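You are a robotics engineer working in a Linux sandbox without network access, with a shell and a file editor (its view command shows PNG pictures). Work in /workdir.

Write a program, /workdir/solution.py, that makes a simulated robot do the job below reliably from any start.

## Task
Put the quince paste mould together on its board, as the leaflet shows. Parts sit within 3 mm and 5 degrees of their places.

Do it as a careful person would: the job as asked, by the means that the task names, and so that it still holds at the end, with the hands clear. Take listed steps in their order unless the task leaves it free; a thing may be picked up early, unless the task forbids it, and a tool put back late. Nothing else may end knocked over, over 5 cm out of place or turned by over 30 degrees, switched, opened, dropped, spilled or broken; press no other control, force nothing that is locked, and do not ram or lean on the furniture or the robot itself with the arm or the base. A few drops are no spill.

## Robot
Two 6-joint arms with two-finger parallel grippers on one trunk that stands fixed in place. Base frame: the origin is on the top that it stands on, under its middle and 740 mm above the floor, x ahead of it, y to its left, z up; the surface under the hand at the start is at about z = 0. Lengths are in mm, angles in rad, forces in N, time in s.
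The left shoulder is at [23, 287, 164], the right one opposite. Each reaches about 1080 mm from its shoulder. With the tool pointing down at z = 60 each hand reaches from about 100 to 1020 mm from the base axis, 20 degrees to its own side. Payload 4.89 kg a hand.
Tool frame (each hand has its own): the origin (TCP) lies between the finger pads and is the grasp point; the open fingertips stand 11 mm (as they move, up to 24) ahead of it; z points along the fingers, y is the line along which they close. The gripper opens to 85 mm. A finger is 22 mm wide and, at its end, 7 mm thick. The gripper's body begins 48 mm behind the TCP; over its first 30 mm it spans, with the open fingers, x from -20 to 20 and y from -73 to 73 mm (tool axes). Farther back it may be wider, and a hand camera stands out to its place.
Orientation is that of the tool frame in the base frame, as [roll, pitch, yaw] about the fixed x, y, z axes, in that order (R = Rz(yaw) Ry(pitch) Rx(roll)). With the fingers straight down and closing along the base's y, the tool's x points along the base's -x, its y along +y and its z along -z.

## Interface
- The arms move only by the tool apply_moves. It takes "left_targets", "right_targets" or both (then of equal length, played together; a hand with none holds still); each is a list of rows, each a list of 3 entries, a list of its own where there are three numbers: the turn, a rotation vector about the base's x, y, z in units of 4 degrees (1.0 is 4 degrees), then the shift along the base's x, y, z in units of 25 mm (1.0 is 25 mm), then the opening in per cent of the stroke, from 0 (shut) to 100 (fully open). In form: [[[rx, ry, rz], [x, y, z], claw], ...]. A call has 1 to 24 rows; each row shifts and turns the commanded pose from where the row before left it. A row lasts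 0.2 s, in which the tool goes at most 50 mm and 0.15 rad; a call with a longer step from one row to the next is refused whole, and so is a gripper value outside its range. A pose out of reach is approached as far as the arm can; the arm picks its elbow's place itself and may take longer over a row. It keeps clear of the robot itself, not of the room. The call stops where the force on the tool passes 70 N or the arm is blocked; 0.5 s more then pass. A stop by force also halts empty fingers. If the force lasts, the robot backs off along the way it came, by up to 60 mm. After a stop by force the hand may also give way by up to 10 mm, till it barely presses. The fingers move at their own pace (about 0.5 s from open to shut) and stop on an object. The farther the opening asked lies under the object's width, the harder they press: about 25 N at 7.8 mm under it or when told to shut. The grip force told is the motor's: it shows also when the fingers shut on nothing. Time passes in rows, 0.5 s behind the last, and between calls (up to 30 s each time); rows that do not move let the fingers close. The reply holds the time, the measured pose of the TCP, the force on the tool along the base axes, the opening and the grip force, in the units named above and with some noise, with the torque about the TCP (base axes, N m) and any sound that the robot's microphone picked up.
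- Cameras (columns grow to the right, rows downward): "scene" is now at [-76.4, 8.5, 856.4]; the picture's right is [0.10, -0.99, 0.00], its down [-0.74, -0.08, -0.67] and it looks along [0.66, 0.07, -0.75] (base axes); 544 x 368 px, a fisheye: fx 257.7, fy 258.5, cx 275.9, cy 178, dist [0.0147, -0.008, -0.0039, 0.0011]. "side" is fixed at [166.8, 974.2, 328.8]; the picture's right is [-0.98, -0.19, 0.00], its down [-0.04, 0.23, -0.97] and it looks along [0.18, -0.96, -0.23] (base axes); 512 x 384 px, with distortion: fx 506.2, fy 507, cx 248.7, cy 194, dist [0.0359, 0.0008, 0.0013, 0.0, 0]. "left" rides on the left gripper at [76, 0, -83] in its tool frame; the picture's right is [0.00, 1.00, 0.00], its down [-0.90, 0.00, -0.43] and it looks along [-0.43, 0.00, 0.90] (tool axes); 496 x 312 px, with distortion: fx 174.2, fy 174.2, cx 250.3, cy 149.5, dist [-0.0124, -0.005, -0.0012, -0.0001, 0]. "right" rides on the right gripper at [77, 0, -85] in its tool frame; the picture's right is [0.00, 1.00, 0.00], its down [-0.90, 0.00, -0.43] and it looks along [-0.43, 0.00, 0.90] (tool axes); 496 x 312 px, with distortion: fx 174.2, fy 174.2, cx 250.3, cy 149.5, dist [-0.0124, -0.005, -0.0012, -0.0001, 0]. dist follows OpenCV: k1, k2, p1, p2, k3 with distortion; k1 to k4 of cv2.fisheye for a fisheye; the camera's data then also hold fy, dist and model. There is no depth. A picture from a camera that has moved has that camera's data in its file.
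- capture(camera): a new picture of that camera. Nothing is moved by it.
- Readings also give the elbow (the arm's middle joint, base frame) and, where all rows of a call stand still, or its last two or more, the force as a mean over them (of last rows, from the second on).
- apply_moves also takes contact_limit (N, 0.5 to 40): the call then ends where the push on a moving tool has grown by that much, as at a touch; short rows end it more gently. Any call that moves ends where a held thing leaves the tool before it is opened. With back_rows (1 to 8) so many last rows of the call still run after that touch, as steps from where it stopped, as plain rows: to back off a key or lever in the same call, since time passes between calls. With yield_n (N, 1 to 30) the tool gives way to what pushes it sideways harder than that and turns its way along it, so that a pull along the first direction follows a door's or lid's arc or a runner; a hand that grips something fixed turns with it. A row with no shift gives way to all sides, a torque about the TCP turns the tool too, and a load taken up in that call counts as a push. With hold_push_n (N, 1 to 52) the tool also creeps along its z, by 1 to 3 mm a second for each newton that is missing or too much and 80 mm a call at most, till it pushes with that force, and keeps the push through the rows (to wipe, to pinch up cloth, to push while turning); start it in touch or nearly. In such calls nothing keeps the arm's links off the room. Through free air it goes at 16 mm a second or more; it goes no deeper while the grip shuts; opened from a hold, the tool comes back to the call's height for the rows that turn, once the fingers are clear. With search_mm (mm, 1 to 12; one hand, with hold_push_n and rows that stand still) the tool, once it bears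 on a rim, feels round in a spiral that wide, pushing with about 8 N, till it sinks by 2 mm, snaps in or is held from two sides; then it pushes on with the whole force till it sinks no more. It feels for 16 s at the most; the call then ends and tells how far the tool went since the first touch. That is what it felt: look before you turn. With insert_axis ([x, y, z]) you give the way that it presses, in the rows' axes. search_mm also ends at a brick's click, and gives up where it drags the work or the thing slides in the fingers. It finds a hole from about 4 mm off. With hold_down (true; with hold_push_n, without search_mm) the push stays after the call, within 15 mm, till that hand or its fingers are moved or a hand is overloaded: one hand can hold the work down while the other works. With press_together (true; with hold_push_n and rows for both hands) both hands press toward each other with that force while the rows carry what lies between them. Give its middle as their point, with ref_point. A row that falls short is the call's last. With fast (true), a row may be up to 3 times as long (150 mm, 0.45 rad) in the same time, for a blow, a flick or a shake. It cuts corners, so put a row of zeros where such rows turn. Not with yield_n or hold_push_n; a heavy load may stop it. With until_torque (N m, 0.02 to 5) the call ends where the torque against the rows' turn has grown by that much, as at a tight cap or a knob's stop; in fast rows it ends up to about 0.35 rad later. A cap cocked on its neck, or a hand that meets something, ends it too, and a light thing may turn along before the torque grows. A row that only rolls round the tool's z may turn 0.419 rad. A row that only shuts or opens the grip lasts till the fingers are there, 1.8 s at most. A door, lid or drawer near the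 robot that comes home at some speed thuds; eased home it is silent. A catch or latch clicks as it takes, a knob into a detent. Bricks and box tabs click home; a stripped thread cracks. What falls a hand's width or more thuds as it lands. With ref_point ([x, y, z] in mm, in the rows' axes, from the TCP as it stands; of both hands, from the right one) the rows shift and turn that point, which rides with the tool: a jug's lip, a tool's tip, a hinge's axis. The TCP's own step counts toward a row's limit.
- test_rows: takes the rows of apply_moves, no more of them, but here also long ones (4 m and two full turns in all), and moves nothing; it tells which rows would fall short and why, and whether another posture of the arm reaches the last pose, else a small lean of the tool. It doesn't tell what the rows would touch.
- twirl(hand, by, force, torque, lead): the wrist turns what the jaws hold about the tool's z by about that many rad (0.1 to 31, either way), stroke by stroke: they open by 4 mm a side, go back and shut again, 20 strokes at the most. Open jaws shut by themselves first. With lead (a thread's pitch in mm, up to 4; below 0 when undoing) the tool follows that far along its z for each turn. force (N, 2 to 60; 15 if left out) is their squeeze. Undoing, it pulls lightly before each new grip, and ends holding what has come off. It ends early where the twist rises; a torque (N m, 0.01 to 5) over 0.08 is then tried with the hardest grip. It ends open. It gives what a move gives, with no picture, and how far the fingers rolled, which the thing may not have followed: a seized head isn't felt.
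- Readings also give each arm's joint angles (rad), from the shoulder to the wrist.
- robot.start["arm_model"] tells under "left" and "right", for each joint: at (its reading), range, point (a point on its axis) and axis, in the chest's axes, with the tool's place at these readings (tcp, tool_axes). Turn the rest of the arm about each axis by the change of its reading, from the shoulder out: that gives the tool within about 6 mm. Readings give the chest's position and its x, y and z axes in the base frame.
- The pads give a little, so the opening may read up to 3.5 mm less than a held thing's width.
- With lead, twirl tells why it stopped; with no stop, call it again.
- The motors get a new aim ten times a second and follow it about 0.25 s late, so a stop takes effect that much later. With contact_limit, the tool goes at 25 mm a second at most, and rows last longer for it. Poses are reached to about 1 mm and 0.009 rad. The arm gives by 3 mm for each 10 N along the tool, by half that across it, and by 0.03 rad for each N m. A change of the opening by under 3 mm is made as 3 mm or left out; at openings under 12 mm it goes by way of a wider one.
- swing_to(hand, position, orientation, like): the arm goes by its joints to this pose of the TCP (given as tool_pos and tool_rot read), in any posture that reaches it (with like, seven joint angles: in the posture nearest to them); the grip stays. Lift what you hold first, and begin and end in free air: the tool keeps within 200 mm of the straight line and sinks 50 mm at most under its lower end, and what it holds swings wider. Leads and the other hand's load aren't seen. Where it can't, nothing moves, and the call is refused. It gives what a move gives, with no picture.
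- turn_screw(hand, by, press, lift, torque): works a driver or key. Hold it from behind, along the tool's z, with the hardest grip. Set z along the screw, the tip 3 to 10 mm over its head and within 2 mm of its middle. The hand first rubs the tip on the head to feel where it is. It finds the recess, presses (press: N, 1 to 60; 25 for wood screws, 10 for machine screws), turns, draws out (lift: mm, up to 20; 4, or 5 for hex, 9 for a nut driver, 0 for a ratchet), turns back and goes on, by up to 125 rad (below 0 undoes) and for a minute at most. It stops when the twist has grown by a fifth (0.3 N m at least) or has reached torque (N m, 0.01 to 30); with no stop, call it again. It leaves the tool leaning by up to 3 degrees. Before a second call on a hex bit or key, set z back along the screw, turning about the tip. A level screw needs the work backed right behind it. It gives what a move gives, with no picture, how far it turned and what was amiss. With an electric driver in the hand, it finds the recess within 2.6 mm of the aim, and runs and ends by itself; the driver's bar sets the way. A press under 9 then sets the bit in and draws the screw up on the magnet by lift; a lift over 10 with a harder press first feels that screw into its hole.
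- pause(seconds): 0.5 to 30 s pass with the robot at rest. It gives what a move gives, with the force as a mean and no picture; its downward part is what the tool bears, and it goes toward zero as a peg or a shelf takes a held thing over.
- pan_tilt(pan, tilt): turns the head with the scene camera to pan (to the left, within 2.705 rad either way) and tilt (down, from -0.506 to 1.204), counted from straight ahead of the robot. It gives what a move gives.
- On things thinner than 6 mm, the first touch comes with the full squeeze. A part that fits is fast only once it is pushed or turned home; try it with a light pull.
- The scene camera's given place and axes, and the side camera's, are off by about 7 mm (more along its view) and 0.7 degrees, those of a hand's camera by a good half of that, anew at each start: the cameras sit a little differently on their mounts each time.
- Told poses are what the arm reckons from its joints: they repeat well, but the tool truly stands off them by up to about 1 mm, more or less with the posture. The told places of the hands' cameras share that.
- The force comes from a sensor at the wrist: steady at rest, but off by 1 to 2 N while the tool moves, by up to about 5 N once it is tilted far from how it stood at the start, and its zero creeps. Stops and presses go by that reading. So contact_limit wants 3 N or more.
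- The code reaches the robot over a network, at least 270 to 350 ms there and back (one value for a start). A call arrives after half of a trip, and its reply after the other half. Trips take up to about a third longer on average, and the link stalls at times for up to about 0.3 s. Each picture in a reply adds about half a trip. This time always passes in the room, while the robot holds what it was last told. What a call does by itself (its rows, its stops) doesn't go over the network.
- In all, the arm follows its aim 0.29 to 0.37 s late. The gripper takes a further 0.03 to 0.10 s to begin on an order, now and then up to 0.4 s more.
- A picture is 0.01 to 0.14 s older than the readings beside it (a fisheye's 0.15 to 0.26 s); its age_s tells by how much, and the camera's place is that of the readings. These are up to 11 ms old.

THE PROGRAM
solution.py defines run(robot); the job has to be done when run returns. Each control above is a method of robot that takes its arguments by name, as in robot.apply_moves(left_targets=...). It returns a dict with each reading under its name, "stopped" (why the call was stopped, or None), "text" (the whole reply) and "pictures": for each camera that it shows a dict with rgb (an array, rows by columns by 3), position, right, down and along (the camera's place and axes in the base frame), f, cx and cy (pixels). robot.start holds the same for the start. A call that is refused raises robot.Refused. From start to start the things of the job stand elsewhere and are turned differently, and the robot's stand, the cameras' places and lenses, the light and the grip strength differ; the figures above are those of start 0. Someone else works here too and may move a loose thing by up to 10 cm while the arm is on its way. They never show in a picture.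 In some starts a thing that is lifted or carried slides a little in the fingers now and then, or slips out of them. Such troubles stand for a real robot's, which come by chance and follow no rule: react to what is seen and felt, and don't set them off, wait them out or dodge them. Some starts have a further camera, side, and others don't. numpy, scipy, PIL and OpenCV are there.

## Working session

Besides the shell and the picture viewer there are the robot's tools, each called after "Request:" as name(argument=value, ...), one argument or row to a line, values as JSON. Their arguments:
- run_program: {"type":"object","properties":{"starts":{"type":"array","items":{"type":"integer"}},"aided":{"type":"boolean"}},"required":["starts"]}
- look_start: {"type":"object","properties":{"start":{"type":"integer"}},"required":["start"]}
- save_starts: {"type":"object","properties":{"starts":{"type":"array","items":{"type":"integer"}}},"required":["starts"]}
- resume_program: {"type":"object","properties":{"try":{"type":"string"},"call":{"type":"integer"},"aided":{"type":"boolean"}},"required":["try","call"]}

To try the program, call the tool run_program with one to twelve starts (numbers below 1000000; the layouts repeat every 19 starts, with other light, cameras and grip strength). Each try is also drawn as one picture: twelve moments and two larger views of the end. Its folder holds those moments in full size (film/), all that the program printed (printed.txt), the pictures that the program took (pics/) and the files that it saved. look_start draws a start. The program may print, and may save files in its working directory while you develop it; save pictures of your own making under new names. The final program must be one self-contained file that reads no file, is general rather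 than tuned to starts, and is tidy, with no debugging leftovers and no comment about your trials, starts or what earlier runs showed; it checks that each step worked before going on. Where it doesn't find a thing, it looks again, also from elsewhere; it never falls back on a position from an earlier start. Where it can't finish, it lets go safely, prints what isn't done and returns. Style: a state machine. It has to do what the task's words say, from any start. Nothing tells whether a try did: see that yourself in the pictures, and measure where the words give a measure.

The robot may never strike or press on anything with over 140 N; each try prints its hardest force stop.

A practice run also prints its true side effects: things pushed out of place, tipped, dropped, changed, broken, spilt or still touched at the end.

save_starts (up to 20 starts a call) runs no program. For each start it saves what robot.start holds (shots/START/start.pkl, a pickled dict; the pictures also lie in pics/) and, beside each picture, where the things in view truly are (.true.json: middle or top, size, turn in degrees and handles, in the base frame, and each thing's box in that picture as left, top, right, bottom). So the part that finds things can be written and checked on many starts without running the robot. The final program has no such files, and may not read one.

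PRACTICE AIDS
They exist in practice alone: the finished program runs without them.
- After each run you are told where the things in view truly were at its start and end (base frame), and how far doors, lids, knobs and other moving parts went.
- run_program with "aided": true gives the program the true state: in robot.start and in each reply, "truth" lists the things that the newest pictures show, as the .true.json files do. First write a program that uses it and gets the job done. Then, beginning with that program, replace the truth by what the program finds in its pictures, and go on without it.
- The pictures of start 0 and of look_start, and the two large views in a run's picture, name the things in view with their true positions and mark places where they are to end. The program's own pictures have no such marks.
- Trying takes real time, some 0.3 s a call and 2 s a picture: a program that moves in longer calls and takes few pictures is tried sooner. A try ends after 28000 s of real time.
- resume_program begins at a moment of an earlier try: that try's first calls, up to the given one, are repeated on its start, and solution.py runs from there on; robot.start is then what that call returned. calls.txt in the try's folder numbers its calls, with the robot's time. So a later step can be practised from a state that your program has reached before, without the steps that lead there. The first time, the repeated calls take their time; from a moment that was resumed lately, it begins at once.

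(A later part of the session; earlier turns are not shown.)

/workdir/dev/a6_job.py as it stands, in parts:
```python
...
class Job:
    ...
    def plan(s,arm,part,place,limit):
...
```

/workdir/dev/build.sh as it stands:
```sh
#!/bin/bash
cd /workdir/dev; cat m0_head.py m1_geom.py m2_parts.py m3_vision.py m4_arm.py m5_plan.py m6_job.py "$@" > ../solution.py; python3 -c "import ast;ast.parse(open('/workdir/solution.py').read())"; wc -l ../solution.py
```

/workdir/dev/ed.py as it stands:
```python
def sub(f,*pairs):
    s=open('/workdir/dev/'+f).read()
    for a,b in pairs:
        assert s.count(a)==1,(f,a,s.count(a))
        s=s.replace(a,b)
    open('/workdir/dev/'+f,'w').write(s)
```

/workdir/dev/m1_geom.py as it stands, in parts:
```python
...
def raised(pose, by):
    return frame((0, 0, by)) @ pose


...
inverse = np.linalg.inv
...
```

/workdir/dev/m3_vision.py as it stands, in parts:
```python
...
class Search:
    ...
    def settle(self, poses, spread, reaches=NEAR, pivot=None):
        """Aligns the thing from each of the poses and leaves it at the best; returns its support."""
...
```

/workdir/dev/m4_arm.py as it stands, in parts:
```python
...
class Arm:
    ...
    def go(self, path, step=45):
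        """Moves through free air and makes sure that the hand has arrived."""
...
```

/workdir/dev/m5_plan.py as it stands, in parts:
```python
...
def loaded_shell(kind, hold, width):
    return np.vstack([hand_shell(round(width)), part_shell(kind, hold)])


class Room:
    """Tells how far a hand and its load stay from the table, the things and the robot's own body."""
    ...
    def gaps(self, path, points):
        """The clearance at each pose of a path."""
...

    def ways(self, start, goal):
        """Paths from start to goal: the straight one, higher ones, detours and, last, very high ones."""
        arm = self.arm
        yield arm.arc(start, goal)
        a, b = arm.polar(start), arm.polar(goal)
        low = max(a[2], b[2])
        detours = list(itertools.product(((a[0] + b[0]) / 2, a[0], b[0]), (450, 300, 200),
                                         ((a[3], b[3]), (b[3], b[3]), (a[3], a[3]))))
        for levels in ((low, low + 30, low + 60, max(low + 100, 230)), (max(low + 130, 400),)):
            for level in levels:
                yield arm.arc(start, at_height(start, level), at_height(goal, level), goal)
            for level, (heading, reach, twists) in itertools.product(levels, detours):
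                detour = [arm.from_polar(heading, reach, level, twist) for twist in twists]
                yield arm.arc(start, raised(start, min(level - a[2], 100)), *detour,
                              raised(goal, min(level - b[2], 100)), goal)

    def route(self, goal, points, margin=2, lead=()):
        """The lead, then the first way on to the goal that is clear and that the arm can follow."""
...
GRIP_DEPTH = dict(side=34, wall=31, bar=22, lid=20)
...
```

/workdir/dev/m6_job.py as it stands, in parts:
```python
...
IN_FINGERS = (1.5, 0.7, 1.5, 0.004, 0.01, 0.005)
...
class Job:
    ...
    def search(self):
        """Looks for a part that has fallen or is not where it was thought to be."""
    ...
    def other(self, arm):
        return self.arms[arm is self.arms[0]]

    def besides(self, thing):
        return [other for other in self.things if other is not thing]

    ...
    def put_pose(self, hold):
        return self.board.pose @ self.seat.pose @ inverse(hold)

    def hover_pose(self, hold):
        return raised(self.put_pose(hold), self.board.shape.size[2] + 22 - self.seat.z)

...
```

```bash
cd /workdir/dev; sed -n 1,330p m6_job.py
```

```text
# ---------------------------------------------------------------- the job

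KIT = ('leaflet', 'board', 'long_rack', 'lid', 'short_rack', 'bar', 'bar')
HEAD_POSES = ((0, 1.2), (0, 1.0), (0.35, 1.1), (-0.35, 1.1))
ENTRY_DEPTH = dict(side=14, wall=62, bar=24, lid=6)
SEATED_WITHIN = dict(side=5, wall=10, bar=6, lid=3)  # Below any height at which the part can catch.
MAX_SETBACKS = 14
MAX_STATES = 160

# How far a pose may be off, along and about x, y and z.
ROUGHLY = (6, 6, 0, 0, 0, 0.06)
CLOSELY = (1, 1, 0, 0, 0, 0.005)
ANYHOW = (3, 3, 2, 0.03, 0.03, 0.03)
IN_FINGERS = (1.5, 0.7, 1.5, 0.004, 0.01, 0.005)
ON_MOUNT = (4, 4, 4, 0.008, 0.008, 0.008)

# Where a hand looks from: quarter turns from a thing's length, height over it, offset to the side.
CALIBRATION_TOUR = ((0, 250, 0), (0, 130, 60), (1, 150, -60), (2, 130, 60), (2, 250, -60), (-1, 150, 60))
INSPECTION_TOUR = ((1, 130, 0), (0, 130, 50))
CHECK_TOUR = ((0, 130, 70), (0, 130, -70))
SEARCH_TOUR = ((0, 240, 0), (0, 170, 80), (1, 170, 80), (1, 170, -80), (2, 170, 80))


class State(enum.Enum):
    SURVEY = enum.auto()
    CHOOSE = enum.auto()
    INSPECT = enum.auto()
    PICK = enum.auto()
    HAND_OVER = enum.auto()
    INSERT = enum.auto()
    CHECK = enum.auto()
    SEARCH = enum.auto()
    DRAG = enum.auto()
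    BACK_OFF = enum.auto()
    FINISH = enum.auto()


class Plan(NamedTuple):
    """Which hand takes which part, and how."""
    cost: float
    arm: Arm
    part: Thing
    symmetry: np.ndarray
    lean: np.ndarray
    grip: Grip

    @property
    def tool(self):
        return self.part.pose @ self.symmetry @ self.lean @ self.grip.tool


class Job:
    def __init__(self, robot):
        self.link = Link(robot)
        self.arms = [Arm(self.link, name) for name in ('left', 'right')]
        self.table = self.board = None
        self.things = []
        self.part = self.plan = None
        self.failed_plans = []
        self.views = []

    def run(self):
        state, setbacks = State.SURVEY, 0
        for _ in range(MAX_STATES):
            try:
                state = getattr(self, state.name.lower())()
            except (Hitch, ValueError) as hitch:
                print(f'{state.name}: {hitch}')
                if self.plan and not isinstance(hitch, Slipped):
                    self.failed_plans.append(self.plan)
                state, setbacks = State.BACK_OFF, setbacks + 1
            if state is None:
                return
            if setbacks > MAX_SETBACKS:
                break
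        self.give_up()

    # ------------------------------------------------------------ states

    def survey(self):
        """Finds the things with the head camera."""
        missing = list(KIT)
        self.things = []
        for view in self.head_views():
            self.table = find_table(view)
            for kind in list(missing):
                thing = Thing(kind, LEAFLET_LEAN if kind == 'leaflet' else np.eye(4), RACK_SEATS.get(kind, ()))
                search = self.search_for(thing, [view])
                if search.settle([search.sweep(self.table)], ROUGHLY).good:
                    self.things.append(thing)
                    missing.remove(kind)
            if not missing:
                break
        if 'board' in missing:
            raise Hitch('the board is not in view')
        self.board = next(thing for thing in self.things if thing.kind == 'board')
        return State.CHOOSE

    def choose(self):
        """Picks the part for the next step, the hand and the grip."""
        if not self.steps_left:
            return State.FINISH
        parts = [self.part] if self.part else self.parts_for(self.seat.kind)
        self.plan = self.best_plan(parts)
        if not self.plan and self.part:
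            return State.DRAG
        if not self.plan:
            self.attend_to(parts[0] if parts else Thing(self.seat.kind, self.board.pose))
            return State.SEARCH
        self.arm = self.plan.arm
        needed = [self.arm] if self.plan.grip.from_top else self.arms
        for arm in needed:
            if not arm.calibrated:
                self.calibrate(arm)
                return State.CHOOSE
        return State.INSPECT

    def inspect(self):
        """Measures the part and its neighbours from near by."""
        arm, part = self.arm, self.plan.part
        rack, seat = self.rack_of(part)
        views = self.tour(arm, part, INSPECTION_TOUR)
        self.refresh(views)
        if rack:
            part.pose = rack.pose @ seat.pose
        self.attend_to(part)
        if not self.measure(part, views):
            return State.SEARCH
        self.views, self.plan = views, self.best_plan([part])
        ready = self.plan and self.plan.arm is arm and (self.plan.grip.from_top or self.other(arm).calibrated)
        return State.PICK if ready else State.CHOOSE

    def pick(self):
        """Has a last look at the part, grips it and lifts it clear."""
        arm, part, grip = self.arm, self.part, self.plan.grip
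        arm.open(grip.opening)
        self.travel(arm, grip.backed(self.plan.tool))
        view, before = arm.view(), part.pose
        if not self.search_for(part, [view]).settle([before], ANYHOW).good or gap_between(before, part.pose)[0] > 8:
            part.pose = before
            raise Hitch(f'the {part.kind} is not where it was')
        self.measure(part, self.views + [view])
        arm.go([grip.backed(self.plan.tool)])
        if arm.feel(self.plan.tool, 6):
            raise Hitch(f'the hand has touched something on its way to the {part.kind}')
        arm.shut_on(grip.width)
        arm.hold = inverse(grip.tool)
        self.lift(arm)
        return State.INSERT if grip.from_top else State.HAND_OVER

    def hand_over(self):
        """Passes a part that could not be taken from its top to the other hand, which does."""
        giver, taker = self.arm, self.other(self.arm)
        with contextlib.suppress(NoWay):
            self.travel(giver, giver.from_polar(0, 300, 180, giver.polar(giver.pose)[3]))
        self.measure_hold(giver, giver.view())
        for meeting, grip in itertools.islice(self.meetings(giver, taker), 8):
            try:
                self.travel(giver, meeting @ inverse(giver.hold))
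                taker.open(grip.opening)
                self.travel(taker, grip.backed(meeting @ grip.tool) @ frame((0, 0, -20)))
                break
            except NoWay:
                continue
        else:
            raise Hitch('the hands cannot meet')
        self.measure_hold(giver, giver.view())
        if taker.feel(giver.pose @ giver.hold @ grip.tool, 6):
            raise Hitch('the hands have touched')
        taker.shut_on(grip.width, excess=8)
        taker.hold, self.arm = inverse(grip.tool), taker
        giver.open(self.plan.grip.opening)
        giver.go([self.plan.grip.backed(giver.pose) @ frame((0, 0, -40))])
        self.park(giver)
        return State.INSERT

    def insert(self):
        """Carries the part over its seat, lines it up by sight and lowers it by feel."""
        arm = self.arm
        for attempt in range(5):
            self.travel(arm, self.hover_pose(arm.hold))
            view = arm.view()
            self.measure_hold(arm, view)
            self.measure_board([view])
            put = self.put_pose(arm.hold)
            if np.linalg.norm(put[:2, 3] - arm.pose[:2, 3]) > 8:
                continue
            if self.lower(arm, put, feel_round=attempt > 1):
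                self.release(arm)
                return State.CHECK
            self.lift(arm)
        raise Hitch(f'the {self.seat.kind} does not go in')

    def check(self):
        """Makes sure that the part sits in its place."""
        self.part.pose = self.board.pose @ self.seat.pose
        views = self.tour(self.arm, self.part, CHECK_TOUR)
        self.measure_board(views)
        if self.search_for(self.part, views).settle([self.board.pose @ self.seat.pose], ANYHOW).good and self.book():
            return State.CHOOSE
        return State.SEARCH

    def search(self):
        """Looks for a part that has fallen or is not where it was thought to be."""
        part = self.part
        self.things = self.besides(part)
        for spot in self.hiding_places(part):
            arm = min(self.arms, key=lambda arm: (not self.sees(arm, spot), arm is not self.arm))
            if not arm.calibrated:
                self.calibrate(arm)
            self.arm = arm
            views = self.tour(arm, Thing(part.kind, upright(*spot, 0, yaw_of(self.board.pose))), SEARCH_TOUR)
            self.refresh(views)
            if self.locate(part, views, spot):
                self.things.append(part)
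                self.book()
                return State.CHOOSE
        raise Hitch(f'the {part.kind} is not to be found')

    def drag(self):
        """Drags a part that no hand can grip, under the fingertips, to where there is more room."""
        part = self.part
        for arm, tool, shift in itertools.islice(self.drags(part), 16):
            self.park(self.other(arm))
            arm.open(0)
            try:
                self.travel(arm, raised(tool, 25))
            except NoWay:
                continue
            if not arm.feel(raised(tool, -8), 4, step=2) or arm.height > tool[2, 3] + 5:
                raise Hitch(f'the {part.kind} is not where it was')
            arm.press_down(8)
            arm.play([frame(shift) @ arm.pose], step=7, hold_push_n=8, insert_axis=[0, 0, -1])
            part.pose = frame(shift) @ part.pose
            arm.go([raised(arm.pose, 100)])
            return State.SEARCH
        raise Hitch(f'no hand can take the {part.kind}')

    def back_off(self):
        """Gets both hands empty and clear after a hitch."""
        self.plan = None
        for arm in sorted(self.arms, key=lambda arm: arm.held_width is not None):
            if arm.hold is not None:
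                self.part.pose = arm.pose @ arm.hold
            if arm.held_width is not None:
                self.put_down(arm)
            elif not arm.parked:
                self.release(arm)
        if self.board is None:
            return State.SURVEY
        return State.SEARCH if self.part else State.CHOOSE

    def finish(self):
        for arm in self.arms:
            self.park(arm)
        print('The mould is together.')

    def give_up(self):
        for step in (self.back_off, *[functools.partial(self.park, arm) for arm in self.arms]):
            try:
                step()
            except Hitch as hitch:
                print(f'While letting go: {hitch}')
        print('Not in place:', ', '.join(seat.kind for seat in self.steps_left) or 'nothing')

    # ------------------------------------------------------------ what is known

    @property
    def steps_left(self):
        return [seat for seat in STEPS if self.board is None or seat not in self.board.load]

    @property
    def seat(self):
        return self.steps_left[0]

    def other(self, arm):
        return self.arms[arm is self.arms[0]]

    def besides(self, thing):
        return [other for other in self.things if other is not thing]

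    def spots_near(self, point, radius):
        return self.table[np.linalg.norm(self.table[:, :2] - point[:2], axis=1) < radius]

    def parts_for(self, kind):
        """The loose parts of a kind or, if there are none, those in the racks."""
        return ([thing for thing in self.things if thing.kind == kind]
                or [Thing(kind, rack.pose @ seat.pose) for rack in self.besides(self.board)
                    for seat in rack.load if seat.kind == kind])

    def rack_of(self, part):
        for rack in self.besides(self.board):
            for seat in rack.load:
                if np.allclose(rack.pose @ seat.pose, part.pose):
                    return rack, seat
        return None, None

    def attend_to(self, part):
        """From now on the part is a thing of its own, and the one to be seen through."""
        rack, seat = self.rack_of(part)
        if rack:
            rack.load = tuple(other for other in rack.load if other != seat)
        self.things, self.part = self.besides(part) + [part], part

    def put_pose(self, hold):
        return self.board.pose @ self.seat.pose @ inverse(hold)

    def hover_pose(self, hold):
        return raised(self.put_pose(hold), self.board.shape.size[2] + 22 - self.seat.z)

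    def book(self):
        """Counts the part as done if it sits in a free seat of its kind."""
        part = self.part
        for seat, symmetry in itertools.product(self.steps_left, symmetries(part.kind)):
            errors = (apply(part.pose @ symmetry, part.shape.corners)
                      - apply(self.board.pose @ seat.pose, part.shape.corners))
            if seat.kind == part.kind and errors[:, 2].max() < 2.5 and np.abs(errors).max() < 3.5:
                self.board.load += (seat,)
                self.things = self.besides(part)
                self.part, self.plan, self.failed_plans = None, None, []
                return True
        return False

    # ------------------------------------------------------------ looking

    def search_for(self, thing, views):
        return Search(thing, views, self.besides(thing), self.table)
```

```bash
cd /workdir/dev; sed -n 330,660p m6_job.py; cat d7_dev.py; cat ed.py
```

```text
        return Search(thing, views, self.besides(thing), self.table)

    def head_views(self):
        for arm in self.arms:
            self.park(arm)
        for pan, tilt in HEAD_POSES:
            self.link.call('pan_tilt', pan=pan, tilt=tilt)
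            self.link.call('pause', seconds=0.5)
            yield View(self.link.picture('scene'))

    @staticmethod
    def sees(arm, spot):
        return 200 < arm.polar(frame((*spot, 0)))[1] < 740

    def tour(self, arm, thing, stations):
        """Pictures of a thing from those of the stations that the hand gets to."""
        self.park(self.other(arm))
        arm.open(arm.STROKE)
        top = apply(thing.pose, thing.shape.corners)[:, 2].max()
        heading, twist = arm.polar(frame(thing.middle))[0], arm.polar(arm.pose)[3]
        yaw = min(yaw_of(thing.pose) + np.array([0, np.pi]), key=lambda yaw: abs(wrap(yaw - heading) - twist))
        views = []
        for quarters, height, aside in stations:
            for about, ahead in ((0, 35), (np.pi, 35), (0, -35), (np.pi, -35)):
                try:
                    self.travel(arm, upright(*thing.middle[:2], top + height, yaw + quarters * np.pi / 2)
                                @ upright(0, aside, 0, about) @ frame((ahead, 0, 0)) @ FINGERS_DOWN, margin=15)
                except NoWay:
                    continue
                views.append(arm.view())
                break
        if len(views) < len(stations) / 2:
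            raise Hitch(f'the {arm.name} hand gets no view of the {thing.kind}')
        return views

    def calibrate(self, arm):
        """Finds from views of the board how the hand's camera truly sits."""
        board, before = self.board, self.board.pose
        views = self.tour(arm, board, CALIBRATION_TOUR[:1])
        self.follow(board, views)
        if not self.other(arm).calibrated:
            for thing in self.besides(board):
                thing.pose = frame(board.pose[:3, 3] - before[:3, 3]) @ thing.pose
        views += self.tour(arm, board, CALIBRATION_TOUR[1:])
        align(board, views, self.besides(board), ROUGHLY, (20, *FAR, 1.5), mount_spread=ON_MOUNT)
        if self.search_for(board, views).support().edges < 0.7:
            raise Hitch('the board does not fit its pictures')
        arm.mount, arm.calibrated = inverse(views[0].told) @ views[0].pose, True
        self.refresh(views)

    def follow(self, thing, views):
        """Brings the pose of a thing up to date where the pictures show that it is off."""
        search, before = self.search_for(thing, views), thing.pose
        spots, old = self.spots_near(thing.middle, 150), search.support()
        if old.extent < 60 or old.sure:
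            return
        new = search.settle([before], ROUGHLY, FAR)
        if not new.good:
            new = search.settle([search.sweep(spots)], ROUGHLY, FAR)
        distance = min(np.linalg.norm(view.eye - thing.middle) for view in views)
        shift = np.abs(apply(thing.pose, thing.shape.corners) - apply(before, thing.shape.corners)).max()
        if not new.good or new.merit < old.merit or shift < (distance - 180) / 20:
            thing.pose = before

    def refresh(self, views):
        for thing in self.things:
            self.follow(thing, views)

    def measure(self, part, views):
        good = self.search_for(part, views).settle([part.pose], ANYHOW).good
        part.pose = levelled(part)
        return good

    def measure_board(self, views):
        """Measures the board anew, unless what the hand holds all but hides it."""
        if self.search_for(self.board, views).support().extent < 150:
            return
        self.follow(self.board, views)
        if not self.search_for(self.board, views).settle([self.board.pose], CLOSELY).good:
            raise Hitch('the board is not where it was')

    def measure_hold(self, arm, view):
        """Finds how the part sits in the fingers; it may have slid down."""
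        tool, part = arm.pose, self.part
        search = self.search_for(part, [view])
        as_gripped, pose = search.settle([tool @ arm.hold], IN_FINGERS, pivot=tool), part.pose
        support = search.settle([raised(tool @ arm.hold, -by) for by in (3, 6, 9, 12, 16)], IN_FINGERS, pivot=tool)
        if support.total < as_gripped.total + 0.1:
            support, part.pose = as_gripped, pose
        if not support.good:
            raise Hitch(f'the {part.kind} sits askew in the fingers')
        arm.hold = inverse(tool) @ part.pose

    def hiding_places(self, part):
        """Where it was last, where the head camera sees the like of it, then all over the table."""
        yield part.middle[:2]
        for view in itertools.islice(self.head_views(), 2):
            align(self.board, [view], self.besides(self.board), (0,) * 6, FAR, mount_spread=ON_MOUNT)
            search = self.search_for(part, [view])
            search.settle(search.anywhere_near(self.table), ROUGHLY)
            yield part.middle[:2]
        yield from np.array(list(itertools.product((450, 200), (0, 300, -300))), float)

    def locate(self, part, views, spot):
        """Finds the part in the pictures. A free seat that fits nearly as well as any other pose is
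        taken, for the slots let a part stand in that way only."""
        search = self.search_for(part, views)
        seats = [holder.pose @ seat.pose for holder in self.things for seat in SEATS.get(holder.kind, ())
                 if seat.kind == part.kind and seat not in holder.load]
        poses = seats + search.anywhere_near(self.spots_near(spot, 200))
        if part.kind == 'wall' and self.board.distance(np.array([[*spot, 30]]))[0] < 100:
            poses += [self.board.pose @ pose for pose in WALL_ON_FLOOR]  # Pale on pale, it shows by edges alone.
        search.settle(poses, ANYHOW, (6, *NEAR))
        loose, pose = search.settle([part.pose @ turned for turned in box_turns(part.kind)], ANYHOW), part.pose
        seated = search.settle(seats, ANYHOW)
        if seated.total < 1.3 or seated.merit < 0.75 * loose.merit:
            part.pose = pose
        part.pose = levelled(part)
        return search.support().good

    # ------------------------------------------------------------ planning

    def room(self, arm):
        for holder in self.arms:
            if holder.held_width is not None:
                self.part.pose = holder.pose @ holder.hold
        return Room(arm, self.other(arm), self.things if arm.held_width is None else self.besides(self.part))

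    def plans(self, parts):
        """Ways to take one of the parts, the easiest first."""
        plans = []
        for part, arm in itertools.product(parts, self.arms):
            middle = frame(part.shape.middle)
            reach = arm.polar(part.pose)[1]
            effort = (np.linalg.norm(part.middle - self.board.middle) / 200 + max(reach - 600, 0) / 100
                      + 0.5 * (arm is not self.arm))
            rolls = (0,) if self.rack_of(part)[0] else (0, 0.16, -0.16)
            for symmetry, roll in itertools.product(symmetries(part.kind), rolls):
                lean = middle @ frame(rotation=turn([roll, 0, 0])) @ inverse(middle)
                for grip in grips_on(part.kind):
                    tool = part.pose @ symmetry @ lean @ grip.tool
                    tilt = np.arccos(np.clip(-tool[2, 2], -1, 1))
                    if tilt > 0.95 or not arm.in_range(tool):
                        continue
                    cost = effort + grip.cost + 3 * tilt + 10 * abs(roll) + 0.1 * abs(arm.polar(tool)[3])
                    cost += sum(1.5 + 1.5 * (plan.grip is grip) for plan in self.failed_plans if plan.arm is arm)
                    cost += 0.2 * abs(arm.polar(self.put_pose(inverse(grip.tool)))[3]) if grip.from_top else 8
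                    plans.append(Plan(cost, arm, part, symmetry, lean, grip))
        return sorted(plans, key=lambda plan: plan.cost)

    def best_plan(self, parts):
        refusals = {arm: 0 for arm in self.arms}
        rooms = {arm: Room(arm, self.other(arm), self.things, other_parks=True) for arm in self.arms}
        for plan in self.plans(parts):
            arm, grip, tool = plan.arm, plan.grip, plan.tool
            way_in = [grip.backed(tool), tool @ frame((0, 0, -grip.depth / 2)), tool]
            if refusals[arm] > 10 or rooms[arm].gaps(way_in, hand_shell(grip.opening)).min() < 2:
                continue
            if not (self.can_insert(arm, grip) if grip.from_top else any(self.second_grips(self.other(arm), grip))):
                continue
            self.park(self.other(arm))
            if self.has_way(plan):
                return plan
            refusals[arm] += 1
        return None

    def has_way(self, plan):
        """Whether the hand gets to the part, and with it to the seat."""
        arm, grip, hold = plan.arm, plan.grip, inverse(plan.grip.tool)
        try:
            path = self.room(arm).route(grip.backed(plan.tool), hand_shell(grip.opening))
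            path += [plan.tool, raised(plan.tool, 100)]
            if grip.from_top:
                room = Room(arm, self.other(arm), self.besides(plan.part))
                path = room.route(self.hover_pose(hold), loaded_shell(plan.part.kind, hold, grip.width), lead=path)
                path.append(self.put_pose(hold))
        except NoWay:
            return False
        return arm.reaches(path)

    def can_insert(self, arm, grip):
        put = self.put_pose(inverse(grip.tool))
        fixtures = [thing for thing in self.things if thing.kind in ('board', 'leaflet')]
        room = Room(arm, self.other(arm), fixtures, other_parks=True)
        return arm.in_range(put) and room.gaps([put, raised(put, 40)], hand_shell(round(grip.width) + 8)).min() > 2

    def second_grips(self, taker, first):
        return (grip for grip in grips_on(self.seat.kind)
                if grip.from_top and grip.cost < 5 and hands_fit(first, grip) and self.can_insert(taker, grip))

    def meetings(self, giver, taker):
        """Poses of the part, low over free table where possible, at which both hands lean alike."""
        spots = self.spots_near(self.board.middle, 320)[::17]
        freedom = np.min([thing.distance(spots + (0, 0, 15)) for thing in self.besides(self.part)], axis=0)
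        spots = spots[np.argsort(np.abs(spots[:, 1]) / 2 + np.abs(spots[:, 0] - 350) / 4 - np.minimum(freedom, 80))]
        grips = list(itertools.islice(self.second_grips(taker, self.plan.grip), 2))
        for spot, height, grip, swing in itertools.product(spots[:40], (130, 170, 210), grips, (0, 0.5, -0.5)):
            ways = np.array([giver.hold[2, :3], grip.tool[:3, 2]])
            half = np.arccos(ways[0] @ ways[1]) / 2
            wanted = [(0, -arm.side * np.sin(half), -np.cos(half)) for arm in (giver, taker)]
            rotation = turn([0, 0, swing]) @ Rotation.align_vectors(wanted, ways)[0].as_matrix()
            meeting = frame(spot + (0, 0, height), rotation) @ frame(-self.part.shape.middle)
            tool = meeting @ inverse(giver.hold)
            if giver.in_range(tool) and clearance(apply(tool, self.body(giver)), self.besides(self.part)).min() > 30:
                with contextlib.suppress(NoWay):
                    Room(taker, giver, self.besides(self.part)).route(meeting @ grip.tool, hand_shell(grip.opening), 20)
                    yield meeting, grip

    def roomier_places(self, part):
        """Shifts that slide the part, without pushing its neighbours, to where a hand fits round it."""
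        def distances(points, shifts):
            return np.min([thing.distance(points + shifts[:, None]) for thing in self.besides(part)], axis=0)

        points, results = part_shell(part.kind, part.pose)[::3], []
        points[:, 2] = points[:, 2].clip(points[:, 2].min() + 2)
        grips = sorted(grips_on(part.kind), key=lambda grip: grip.cost + 30 * (part.pose @ grip.tool)[2, 2])[:24]
        hands = [(apply(part.pose @ grip.tool, hand_shell(grip.opening)[::3]), grip.cost) for grip in grips]
        for angle in np.r_[yaw_of(self.board.pose) + np.arange(16) * np.pi / 8, yaw_of(part.pose) + (0, np.pi)]:
            shifts = np.arange(0, 350, 20)[:, None] * turn([0, 0, angle])[:, 0]
            overlaps = (distances(points, shifts) < -1).sum(1)
            on_table = [len(self.spots_near(part.middle + shift, 50)) > 70 for shift in shifts]
            shifts = shifts[1:][np.logical_and.accumulate((overlaps <= 1.2 * overlaps[0]) & on_table)[1:]]
            ease = np.max([distances(hand, shifts).min(1, initial=15) - cost for hand, cost in hands], axis=0)
            results += zip(np.linalg.norm(shifts, axis=1) / 30 - ease, shifts)
        return [shift for _, shift in sorted(results, key=lambda result: result[0])]

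    def drags(self, part):
        """Which hand can press on the part's top, in what pose, and slide it by how much."""
        up = part.pose[2, :3]
        top = part.middle + (0, 0, np.min(part.shape.size / 2 / np.maximum(np.abs(up), 1e-6)) + finger_tips(0))
        arms = sorted(self.arms, key=lambda arm: not self.sees(arm, part.middle[:2]))
        for shift, arm, quarters in itertools.product(self.roomier_places(part), arms, range(4)):
            tool = upright(*top, yaw_of(self.board.pose) + quarters * np.pi / 2) @ FINGERS_DOWN
            track = [frame(share * shift) @ tool for share in np.linspace(0, 1, 6)]
            room = Room(arm, self.other(arm), self.besides(part), other_parks=True)
            if all(map(arm.in_range, track)) and room.gaps(track, hand_shell(0)).min() > 3:
                yield arm, tool, shift

    # ------------------------------------------------------------ moving

    def body(self, arm):
        """Points on the hand and on what it holds."""
        if arm.held_width is None:
            return hand_shell(round(arm.opening))
        return loaded_shell(self.part.kind, arm.hold, arm.held_width)

    def travel(self, arm, goal, margin=2):
        arm.go(self.room(arm).route(goal, self.body(arm), margin))

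    def park(self, arm):
        if arm.parked:
            return
        if not self.things:
            arm.go([at_height(arm.pose, max(arm.height, 400))])
        arm.go(self.room(arm).route(arm.ready_pose, self.body(arm)) + arm.arc(arm.ready_pose, arm.park_pose))

    def lift(self, arm):
        """Lifts the part, gently at first, till it hangs clear of everything."""
        start = arm.pose
        if clearance(part_shell(self.part.kind, start @ arm.hold), self.besides(self.part)).min() > 20:
            return
        if arm.feel(raised(start, 16), 25):
            raise Stuck(f'the {self.part.kind} is stuck')
        poses = [raised(start, height) for height in range(60, 170, 10)]
        arm.go([poses[self.room(arm).gaps(poses, self.body(arm)).clip(max=20).argmax()]], step=25)

    def lower(self, arm, put, feel_round):
        """Lowers the part and tells whether it went in. Where it catches, it is tried a little farther
        along its length, then pressed, and with feel_round moved in a spiral."""
        kind, along = self.seat.kind, (self.board.pose @ self.seat.pose)[:3, 0]
        seated = put[2, 3] + SEATED_WITHIN[kind]
        for shift in (0, 1.2, -1.2, 2.4, -2.4, 0):
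            goal = frame(shift * along) @ put
            above = raised(goal, ENTRY_DEPTH[kind] + 10)
            arm.go([at_height(arm.pose, max(arm.height, above[2, 3])), above], step=15)
            if not arm.feel(raised(goal, 2), 5, step=2) or arm.height < seated + 1:
                break
        height = np.inf
        while put[2, 3] + 1 < arm.height < height - 1.5:
            height = arm.height
            arm.press_down(10)
        if arm.height > seated and feel_round:
            arm.press_down(12, search_mm=3)
        return arm.height < seated

    def release(self, arm):
        """Opens the fingers a little and draws the hand back."""
        arm.open(arm.reading('width') + 10)
        arm.play([arm.pose @ frame((0, 0, -55))], step=25)

    def put_down(self, arm):
        """Sets the part down on a free spot of the table, else where it is."""
        part = self.part
        with contextlib.suppress(Stuck):
            self.lift(arm)
            self.find_room_for(part, arm)
        arm.feel(at_height(arm.pose, 0), 6)
        part.pose = arm.pose @ arm.hold
        self.release(arm)

    def find_room_for(self, part, arm):
        """Carries the part to over the nearest free spot, with a face of it level."""
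        room, body = self.room(arm), self.body(arm)
        down = np.eye(3)[np.abs(arm.hold[2, :3]).argmax()]
        down = part.pose[:3, :3] @ down * np.sign(arm.hold[2, :3] @ down)
        rotation = Rotation.align_vectors([(0, 0, -1)], [down])[0].as_matrix() @ part.pose[:3, :3]
        height = np.abs(rotation[2]) @ part.shape.size / 2
        spots = self.spots_near(part.middle, 300)[::7]
        for spot in spots[np.argsort(np.linalg.norm(spots - part.middle, axis=1))]:
            tool = frame(spot + (0, 0, height), rotation) @ frame(-part.shape.middle) @ inverse(arm.hold)
            if room.gaps([raised(tool, 25)], body)[0] > 24 and room.gaps([raised(tool, 10)], body)[0] > 10:
                with contextlib.suppress(NoWay):
                    return self.travel(arm, raised(tool, 30))


def run(robot):
    Job(robot).run()


# ======== dev hooks
import pickle, time, traceback
_NAMES={'mould side':'side','cross wall':'wall','dark tie bar':'bar','mould lid':'lid','mould board':'board','leaflet':'leaflet','long rack':'long_rack','short rack':'short_rack'}
np.set_printoptions(precision=1,suppress=True,linewidth=170)
class _D: n=0; job=None; state=''; log=open('log.txt','w'); drops=0; calls=0
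def L(*a): print(f"{_D.job.link.readings['clock']:.0f}",*a,file=_D.log,flush=True)
def _six(T): return np.r_[T[:3,3],np.degrees(turn_of(T[:3,:3]))]
_pic=Link.picture
def _picture(s,cam):
    p=_pic(s,cam); j=_D.job; d=dict(p); d.update(tag=_D.state+' '+(j.steps_left[0].kind if j.steps_left else ''),cam=cam,truth=s.readings.get('truth'))
    for h in ('left','right'):
        for k in ('_tool_pos','_tool_rot','_width'): d[h+k]=s.readings[h+k]
    d['mount']={a.name:a.mount for a in j.arms}; d['things']=[(t.kind,t.pose.copy(),[tuple(x) for x in t.load],t is j.part) for t in j.things]; d['table']=None if j.table is None else (j.table[0],j.table[-1])
    pickle.dump(d,open(f'cap{_D.n:03d}.pkl','wb')); L('  cap',_D.n,cam); _D.n+=1
    return p
Link.picture=_picture
_call=Link.call
def _c(s,name,**a):
    _D.calls+=1; r=_call(s,name,**a)
    if name=='apply_moves' and (r['stopped'] or 'hold_push_n' in a):
        h='left' if 'left_targets' in a else 'right'
        L('  move',{k:v for k,v in a.items() if 'targ' not in k},r['stopped'],np.array(r[h+'_tool_pos']),r[h+'_ft_force'],r[h+'_width'],r['text'][:260].replace('\n',' ') if 'search_mm' in a else '')
    if name=='test_rows' and 'every row is in reach' not in r['text']: L('  test_rows',r['text'][:200].replace('\n',' '))
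    return r
Link.call=_c
def _wrap(name):
    f=getattr(Job,name)
    def g(s):
        _D.job=s; _D.state=name; t=time.process_time(); L(name.upper())
        try: return f(s)
        except Hitch as e: L('HITCH',repr(e),[f'{x.name}:{x.lineno}' for x in traceback.extract_tb(e.__traceback__)[1:]]); raise
        finally:
            if time.process_time()-t>5: L('  cpu',round(time.process_time()-t,1))
    setattr(Job,name,g)
for _s in State: _wrap(_s.name.lower())
_settle=Search.settle
def _st(s,poses,*a,**k):
    p0=poses[0]; r=_settle(s,poses,*a,**k); th=s.thing; e=''
    tr=[x for x in (_D.job.link.readings.get('truth') or []) if _NAMES.get(x['name'])==th.kind]
    if tr and th.kind in GRIP_DEPTH:
        x=min(tr,key=lambda x:np.linalg.norm(x['centre']-th.middle)); e=f"err {th.middle-x['centre']} tilt {x['tilt']}"
    L(f'  {th.kind} n={len(poses)} v={len(s.views)} c={r.colours:.2f} e={r.edges:.2f} m={r.merit:.0f} x={r.extent:.0f}','at',th.middle,'d',_six(inverse(p0)@th.pose),e); return r
Search.settle=_st
_bp=Job.best_plan
def _b(s,*a):
    p=_bp(s,*a)
    if not p: L('  no plan'); return p
    L('  plan',p.arm.name,round(p.cost,1),'top',p.grip.from_top,'w',p.grip.width,_six(p.grip.tool),'tilt',round(np.degrees(np.arccos(np.clip(-p.tool[2,2],-1,1)))),'lean',round(np.degrees(turn_of(p.lean[:3,:3])[0]))); return p
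Job.best_plan=_b
_lo=Job.lower
def _l(s,arm,put,**k):
    r=_lo(s,arm,put,**k); L('  lowered',s.seat.kind,r,(inverse(s.board.pose@s.seat.pose)@arm.pose@arm.hold)[:3,3],'slid',round(inverse(arm.hold)[2,3]-s.plan.grip.tool[2,3],1)); return r
Job.lower=_l
_cal=Job.calibrate
def _ca(s,arm): _cal(s,arm); L('  mount',arm.name,_six(arm.mount),'board',_six(s.board.pose))
Job.calibrate=_ca
_bo=Job.back_off; _H=[]
def _bo2(s):
    global MAX_SETBACKS
    _H.append(sum(1 for l in open('log.txt') if 'HITCH' in l and 'Slipped' not in l))
    if _H[-1]>=LIMIT: MAX_SETBACKS=0
    return _bo(s)
Job.back_off=_bo2
LIMIT=4
_go=Arm.go
def _go2(s,path,step=45):
    a=s.pose
    try: return _go(s,path,step)
    except Slipped: raise
    except Hitch: L('  go failed from',_six(a),'to',_six(path[-1]),'at',_six(s.pose),'n',len(path),s.reading('ft_force'),s.link.readings['text'][-300:].replace('\n',' ')); raise
Arm.go=_go2
_ch=Job.choose
def _ch2(s):
    if not s.part:
        pickle.dump(dict(things=[(t.kind,t.pose,[tuple(x) for x in t.load]) for t in s.things],table=(s.table[0],s.table[-1]),mount={a.name:(a.mount,a.calibrated,a.opening) for a in s.arms},arm=s.arm.name,model=s.link.readings['arm_model'],calls=_D.calls),open(f'state{len(s.board.load)}.pkl','wb'))
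    return _ch(s)
Job.choose=_ch2
_op=Arm.open
def _op2(s,w):
    _op(s,w)
    if w==0 and _D.state in('pick','hand_over'): L('  shut',s.reading('width'),s.reading('ft_force'))
Arm.open=_op2
def sub(f,*pairs):
    s=open('/workdir/dev/'+f).read()
    for a,b in pairs:
        assert s.count(a)==1,(f,a,s.count(a))
        s=s.replace(a,b)
    open('/workdir/dev/'+f,'w').write(s)
```

```bash
cd /workdir/dev; python3 ins2.py side 028 030 031 032 | head -120; cat ins2.py; ls ../runs | tail -30
```

```text
114 T [-2.0, 0.6, 2.0] sl 3.7 F10.6(0.0) F10.0(0.7) F6.9(-1.7) F8.8(2.6) P2.0(-1.4) | err [0.3 0.5 5.1] tilt 0
114 F [0.7, 1.8, 13.4] sl 0.8 F7.2(0.0) F15.0(-1.1) F15.7(1.3) F14.8(-3.0) F14.6(2.0) F14.7(0.8) P14.6(0.9) S13.4(-1.2) | err [ 0.6 1.1 -0.3] tilt 1
114 T [-1.2, -0.7, -1.6] sl 15.4 F9.3(0.0) F10.6(-1.4) F9.0(0.5) F11.0(-2.6) F10.4(1.6) F9.8(0.3) P1.8(0.3) P-1.6(0.5) | err [ 1.2 -0.6 14.5] tilt 0
118 T [2.4, 1.5, 1.3] sl 15.4 F12.9(0.0) F3.5(-1.4) P3.2(-1.3) S1.3(-3.1) | err [-0.6 -0.8 18.4] tilt 0
121 T [-0.6, 0.0, -1.0] sl 0.4 F7.2(0.0) F8.5(0.7) F10.6(-0.7) F6.3(1.4) F13.6(-2.3) P-1.0(-0.4) | err [ 0.9 -0.4 -0.7] tilt 0
122 T [1.8, -0.2, -1.2] sl 0.5 F10.2(0.0) F10.1(-0.5) F10.7(0.9) F9.7(-1.5) F10.5(2.2) F9.3(1.1) P4.4(-0.3) P4.4(-0.3) S-1.2(0.5) | err [-1.4 -1.2 -0.2] tilt 0
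124 T [0.7, -0.2, -0.6] sl -0.1 F4.7(0.0) P-0.6(0.1) | err [-1.1 -0.3 -0.8] tilt 0
124 T [-1.5, -0.0, -1.1] sl 0.1 F5.6(0.0) F7.1(-2.1) F5.8(-0.4) F7.4(-3.7) F2.5(0.9) P-1.1(0.2) | err [-0.9 0.3 -0.4] tilt 1
126 T [1.5, -0.2, 1.1] sl 0.2 F9.6(0.0) P1.1(-0.6) | err [-0.6 -0.7 1. ] tilt 0
146 T [-0.0, -0.2, -0.3] sl 0.3 F6.9(0.0) F11.4(-0.7) F9.6(1.0) F11.9(-1.6) F10.6(1.7) F9.6(0.7) P-0.3(0.8) | err [-0.1 -0.9 -0.1] tilt 0
147 T [-0.4, -0.1, -0.3] sl 0.4 F4.9(0.0) P-0.3(0.7) | err [-1.1 -1.3 -0.2] tilt 0
148 F [-0.8, -0.0, 24.7] sl 1.1 F24.7(0.0) F24.7(-1.0) F24.6(0.3) F24.5(-1.1) F24.7(0.9) F24.7(0.9) P24.7(0.8) | err [-0.6 -1.3 1.1] tilt 1
148 F [-0.0, 0.4, 14.7] sl 17.6 F16.3(0.0) F14.3(-1.4) F15.0(2.0) F9.7(-1.1) F19.0(1.9) F15.6(0.5) P14.7(0.4) | err [ 0.6 -1.8 24.1] tilt 0
148 F [1.4, -0.0, 6.5] sl 18.3 F12.9(0.0) F12.2(-1.0) F14.6(1.7) F10.3(-1.1) F15.7(1.7) F13.0(0.6) P12.8(0.4) S6.5(1.5) | err [-0.4 -2. 6.9] tilt 3
148 T [-1.0, -0.5, 4.0] sl 25.7 F10.7(0.0) F11.4(-1.7) F4.5(-0.4) P4.0(0.1) | err [-0.3 1.3 0.8] tilt 1
148 T [-1.4, -0.4, 1.7] sl -1.2 F7.6(0.0) F8.5(1.6) F4.4(-0.3) P1.7(-0.5) P1.7(-0.6) | err [ 0. -1.9 3. ] tilt 5
149 T [1.3, -0.4, 1.8] sl -1.5 F12.8(0.0) P1.8(1.1) | err [-0.3 -0.2 1.6] tilt 0
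149 T [-0.9, -0.4, 1.0] sl -0.3 F9.7(0.0) F9.6(-0.5) P1.0(0.8) | err [-0.2 -1.7 0.7] tilt 1
150 T [0.9, -0.3, -0.3] sl 0.6 F7.6(0.0) P-0.3(-1.1) | err [-0.2 -0.7 -0.7] tilt 0
150 T [1.5, 0.1, -0.8] sl -0.3 F7.0(0.0) P-0.8(1.2) | err [-0.1 -0.9 -0.3] tilt 0
153 F [1.1, -0.1, 5.9] sl -0.4 F6.9(0.0) F5.9(1.0) P5.9(1.2) | err [ 0.3 -0. -1.2] tilt 0
153 F [-0.4, -0.5, 5.8] sl -0.8 F6.2(0.0) F5.9(0.2) P5.8(0.2) | err [ 0.9 -0.7 -0.5] tilt 3
153 T [-1.4, -0.0, -0.1] sl -1.3 F6.1(0.0) F6.7(2.1) F5.3(-1.1) P1.9(-0.8) P-0.1(-0.8) | err [ 0.6 -1.6 0.5] tilt 3
154 T [-1.1, -0.3, 0.0] sl -0.1 F7.1(0.0) F6.6(-0.1) F5.5(-1.7) P1.7(-0.9) P0.0(-0.9) | err [-0.7 -0.3 -0.1] tilt 1
155 T [0.9, -0.2, 4.3] sl 0.8 F10.5(0.0) F9.8(-1.6) F10.8(1.1) F10.2(-1.7) F10.3(1.7) F10.4(-0.1) P4.9(-1.0) P4.3(-1.1) | err [-0.5 0.3 -0.1] tilt 1
155 T [0.3, -0.1, -0.7] sl 0.3 F6.8(0.0) P-0.7(0.3) | err [-0.9 -0.1 -0.4] tilt 1
158 T [-0.6, -0.8, -0.6] sl 0.5 F7.8(0.0) F10.6(0.8) P-0.6(-0.8) | err [ 1.3 0. -0.4] tilt 0
159 T [-2.1, -0.0, 1.5] sl -0.4 F7.1(0.0) F8.4(1.9) F6.9(-0.8) F8.5(3.5) P1.5(-1.2) | err [-1.5 -1.5 1. ] tilt 0
159 T [1.5, -0.6, 1.5] sl -1.4 F11.7(0.0) P1.5(-1.6) | err [-1.5 -1. 0.6] tilt 0
160 F [1.2, 0.1, 5.7] sl -0.5 F5.8(0.0) P5.7(0.0) | err [-0.5 0.2 0. ] tilt 1
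160 T [2.5, 0.2, 0.4] sl -1.0 F6.8(0.0) F6.2(-0.9) F7.0(1.7) P0.4(-1.4) | err [-0.3 -0.4 0. ] tilt 2
160 T [0.3, -0.2, -0.1] sl -0.3 F4.5(0.0) P-0.1(-0.2) | err [ 0.3 -0.4 0.2] tilt 0
161 F [0.3, -0.4, 5.2] sl -0.3 F10.1(0.0) F10.2(-1.9) F5.2(-0.6) P5.2(-0.6) | err [-0. 0.2 -0.5] tilt 0
161 T [1.8, -0.3, 0.8] sl -1.9 F6.6(0.0) F6.7(-0.2) F7.6(1.8) P0.8(0.0) | err [-0.2 -1.1 0.5] tilt 2
162 F [-1.5, -0.3, 5.3] sl 9.7 F5.3(0.0) P5.3(0.0) | err [ 1.6 -1.4 7.6] tilt 0
162 F [-1.8, -0.3, 5.3] sl 9.0 F5.3(0.0) P5.3(0.0) | err [ 0.2 -2.2 0.6] tilt 3
162 T [-0.9, -0.8, -0.4] sl 8.8 F5.9(0.0) P5.8(0.0) S-0.4(0.4) | err [ 0.1 -2.2 0.2] tilt 3
162 T [-0.9, -0.3, 1.1] sl 2.4 F7.4(0.0) F8.0(-0.5) P1.1(0.6) | err [ 0.4 -0.5 1.8] tilt 3
164 T [0.1, -0.3, 0.7] sl 0.5 F10.9(0.0) F12.3(-1.8) F10.8(0.5) F13.4(-2.5) F11.6(1.4) P0.7(-0.1) | err [-0.8 -1.1 0.7] tilt 0
165 T [0.9, 0.1, -2.2] sl 5.1 F8.2(0.0) F8.4(-0.9) F8.9(1.1) F9.8(-1.8) F8.7(2.5) F8.8(-0.1) P2.9(-0.6) P-2.2(-0.4) | err [ 0.2 -0.2 1.7] tilt 1
166 T [2.2, -0.2, -0.2] sl 0.4 F10.3(0.0) F10.8(-1.0) F10.4(1.0) P-0.2(-1.5) | err [-1.2 -0.4 -0.3] tilt 1
167 T [-0.7, -0.5, -0.8] sl -0.1 F10.1(0.0) F10.4(-1.5) P-0.8(0.5) | err [-0.3 0.5 -0.1] tilt 0
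168 T [-0.8, 0.2, 0.1] sl 0.7 F4.5(0.0) P0.1(1.3) | err [ 0.3 -1.8 -0.6] tilt 1
168 F [-0.0, -0.6, 9.7] sl 0.1 F10.1(0.0) F9.9(-0.9) F10.2(0.7) F9.8(-2.2) F11.6(2.4) F9.6(0.3) P9.7(0.3) | err [-0.1 -1.2 -1.2] tilt 1
168 T [1.1, -0.5, -0.7] sl -0.2 F9.8(0.0) P-0.7(-0.8) | err [ 0.9 -1.1 -0.6] tilt 1
169 F [0.9, -0.2, 5.0] sl 0.6 F5.1(0.0) P5.0(0.1) | err [-0.9 -0.3 0. ] tilt 0
169 T [2.0, 0.0, 0.4] sl 0.1 F6.1(0.0) P0.4(-0.6) | err [-1.5 -0.5 0.4] tilt 3
170 T [-1.6, -0.3, -0.3] sl 0.3 F9.9(0.0) F9.4(1.2) F5.3(-1.5) P1.9(-0.8) P-0.3(-0.6) | err [ 0.5 -0.9 -0.4] tilt 0
170 F [0.9, -0.5, 6.4] sl -1.0 F10.6(0.0) F10.7(-1.7) F12.4(1.3) F11.0(-2.3) F12.4(2.3) F10.8(0.4) P7.5(-0.5) P6.4(-0.7) | err [ 0.1 -1.4 -0.2] tilt 0
170 F [-0.2, -0.5, 9.4] sl -2.8 F8.8(0.0) F8.8(0.4) F9.8(3.2) F8.0(-0.8) F9.6(3.8) F9.4(1.5) P9.4(1.6) | err [ 0.5 -1.9 2.4] tilt 3
170 T [2.2, -0.5, 2.0] sl -3.8 F10.1(0.0) F9.7(-0.2) F10.4(1.7) F9.8(-0.9) F10.5(3.4) F9.8(0.1) P9.8(0.2) S2.0(-1.0) | err [ 0.5 -3. 3.3] tilt 3
import sys,re,glob
kind=sys.argv[1]
for r in sorted(sum([glob.glob(f'/workdir/runs/{a}*') for a in sys.argv[2:]],[])):
    zs=[];hold=[];st=''
    for l in open(r+'/log.txt'):
        w=l.split()
        if w[1].isupper(): st=w[1]; zs=[]; hold=[]
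        if st!='INSERT': continue
        if w[1]=='move':
            m=re.findall(r'\[([^\]]*)\]',l.split('} ')[1]); zs.append(('S' if 'search' in l else 'P' if 'hold_push' in l else 'F',[float(x) for x in m[0].split()]))
        elif ' n=1' in l: hold.append(re.sub(r' +',' ',l[l.index(' err ')+1:].strip() if ' err ' in l else l[l.index(' at ')+4:l.index(' d ')]))
        if w[1]=='lowered':
            e=[float(x) for x in re.search(r'\[(.*)\]',l)[1].split()]
            if w[2]==kind and zs and len(zs)>1:
                z0=zs[-1][1][2]-e[2]; y0=zs[0][1][1]
                print(r[-3:],w[3][0],e,'sl',w[-1],' '.join(f'{k}{p[2]-z0:.1f}({p[1]-y0:.1f})' for k,p in zs),'|',hold[0])
            zs=[]; hold=[]
029_start136
029_start139
029_start142
029_start144
030_start145
030_start146
030_start147
030_start148
030_start149
030_start150
030_start151
030_start153
031_start154
031_start155
031_start156
031_start157
031_start158
031_start159
032_start160
032_start161
032_start162
032_start163
032_start164
032_start165
032_start166
032_start167
032_start168
032_start169
032_start170
032_start178
```

```bash
cd /workdir/dev; python3 - <<'EOF'
from ed import sub
sub('m6_job.py',
 ("SEATED_WITHIN = dict(side=5,", "SEATED_WITHIN = dict(side=4,"),
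 ("""        support = search.settle([raised(tool @ arm.hold, -by) for by in (3, 6, 9, 12, 16)], IN_FINGERS, pivot=tool)
""","""        slid = [raised(tool @ arm.hold, -by) for by in range(3, GRIP_DEPTH[part.kind] - 3, 3)]
        support = search.settle(slid, IN_FINGERS, pivot=tool)
"""),
 ("or arm.height < seated + 1:", "or arm.height < seated:"),
 ("""            path += [plan.tool, raised(plan.tool, 100)]
            if grip.from_top:
                room = Room(arm, self.other(arm), self.besides(plan.part))
                path = room.route(self.hover_pose(hold), loaded_shell(plan.part.kind, hold, grip.width), lead=path)
                path.append(self.put_pose(hold))
""","""            path += [plan.tool, room.lifted(plan.tool, body)]
            if grip.from_top:
                path = room.route(self.hover_pose(hold), body, lead=path) + [self.put_pose(hold)]
"""),
 ("""        arm, grip, hold = plan.arm, plan.grip, inverse(plan.grip.tool)
        try:
""","""        arm, grip, hold = plan.arm, plan.grip, inverse(plan.grip.tool)
        room = Room(arm, self.other(arm), self.besides(plan.part))
        body = loaded_shell(plan.part.kind, hold, grip.width)
        try:
"""),
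 ("""        poses = [raised(start, height) for height in range(60, 170, 10)]
        arm.go([poses[self.room(arm).gaps(poses, self.body(arm)).clip(max=20).argmax()]], step=25)
""","""        arm.go([self.room(arm).lifted(start, self.body(arm))], step=25)
"""))
sub('m5_plan.py',
 ("""    def ways(self, start, goal):""","""    def lifted(self, start, points):
        """The lowest pose over the start that is well clear, else the clearest."""
        poses = [raised(start, height) for height in range(60, 170, 10)]
        return poses[self.gaps(poses, points).clip(max=20).argmax()]

    def ways(self, start, goal):"""))
EOF
./build.sh d7_dev.py; ls ../start0/pics
```

```text
1711 ../solution.py
000_left.json
000_left.png
000_right.json
000_right.png
000_scene.json
000_scene.png
000_side.json
000_side.png  File "<stdin>", line 30
    ("""    def ways(self, start, goal):""","""    def lifted(self, start, points):
                                            ^^^^^^^^^^^^^^^^^^^^^^^^^^^^^^^^^^^^^^^
SyntaxError: invalid syntax. Perhaps you forgot a comma?
```

View /workdir/start0/pics/000_scene.png

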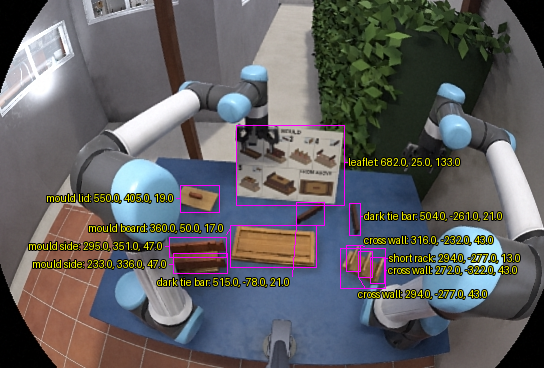

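```bash
cd /workdir/dev; python3 - <<'EOF'
from ed import sub
sub('m6_job.py',
 ("SEATED_WITHIN = dict(side=5,", "SEATED_WITHIN = dict(side=4,"),
 ('''        support = search.settle([raised(tool @ arm.hold, -by) for by in (3, 6, 9, 12, 16)], IN_FINGERS, pivot=tool)
''','''        slid = [raised(tool @ arm.hold, -by) for by in range(3, GRIP_DEPTH[part.kind] - 3, 3)]
        support = search.settle(slid, IN_FINGERS, pivot=tool)
'''),
 ("or arm.height < seated + 1:", "or arm.height < seated:"),
 ('''            path += [plan.tool, raised(plan.tool, 100)]
            if grip.from_top:
                room = Room(arm, self.other(arm), self.besides(plan.part))
                path = room.route(self.hover_pose(hold), loaded_shell(plan.part.kind, hold, grip.width), lead=path)
                path.append(self.put_pose(hold))
''','''            path += [plan.tool, room.lifted(plan.tool, body)]
            if grip.from_top:
                path = room.route(self.hover_pose(hold), body, lead=path) + [self.put_pose(hold)]
'''),
 ('''        arm, grip, hold = plan.arm, plan.grip, inverse(plan.grip.tool)
        try:
''','''        arm, grip, hold = plan.arm, plan.grip, inverse(plan.grip.tool)
        room = Room(arm, self.other(arm), self.besides(plan.part))
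        body = loaded_shell(plan.part.kind, hold, grip.width)
        try:
'''),
 ('''        poses = [raised(start, height) for height in range(60, 170, 10)]
        arm.go([poses[self.room(arm).gaps(poses, self.body(arm)).clip(max=20).argmax()]], step=25)
''','''        arm.go([self.room(arm).lifted(start, self.body(arm))], step=25)
'''))
sub('m5_plan.py',
 ('''    def ways(self, start, goal):''','''    def lifted(self, start, points):
        """The lowest pose over the start that is well clear, else the clearest."""
        poses = [raised(start, height) for height in range(60, 170, 10)]
        return poses[self.gaps(poses, points).clip(max=20).argmax()]

    def ways(self, start, goal):'''))
EOF
./build.sh d7_dev.py
```

```text
1716 ../solution.py
```

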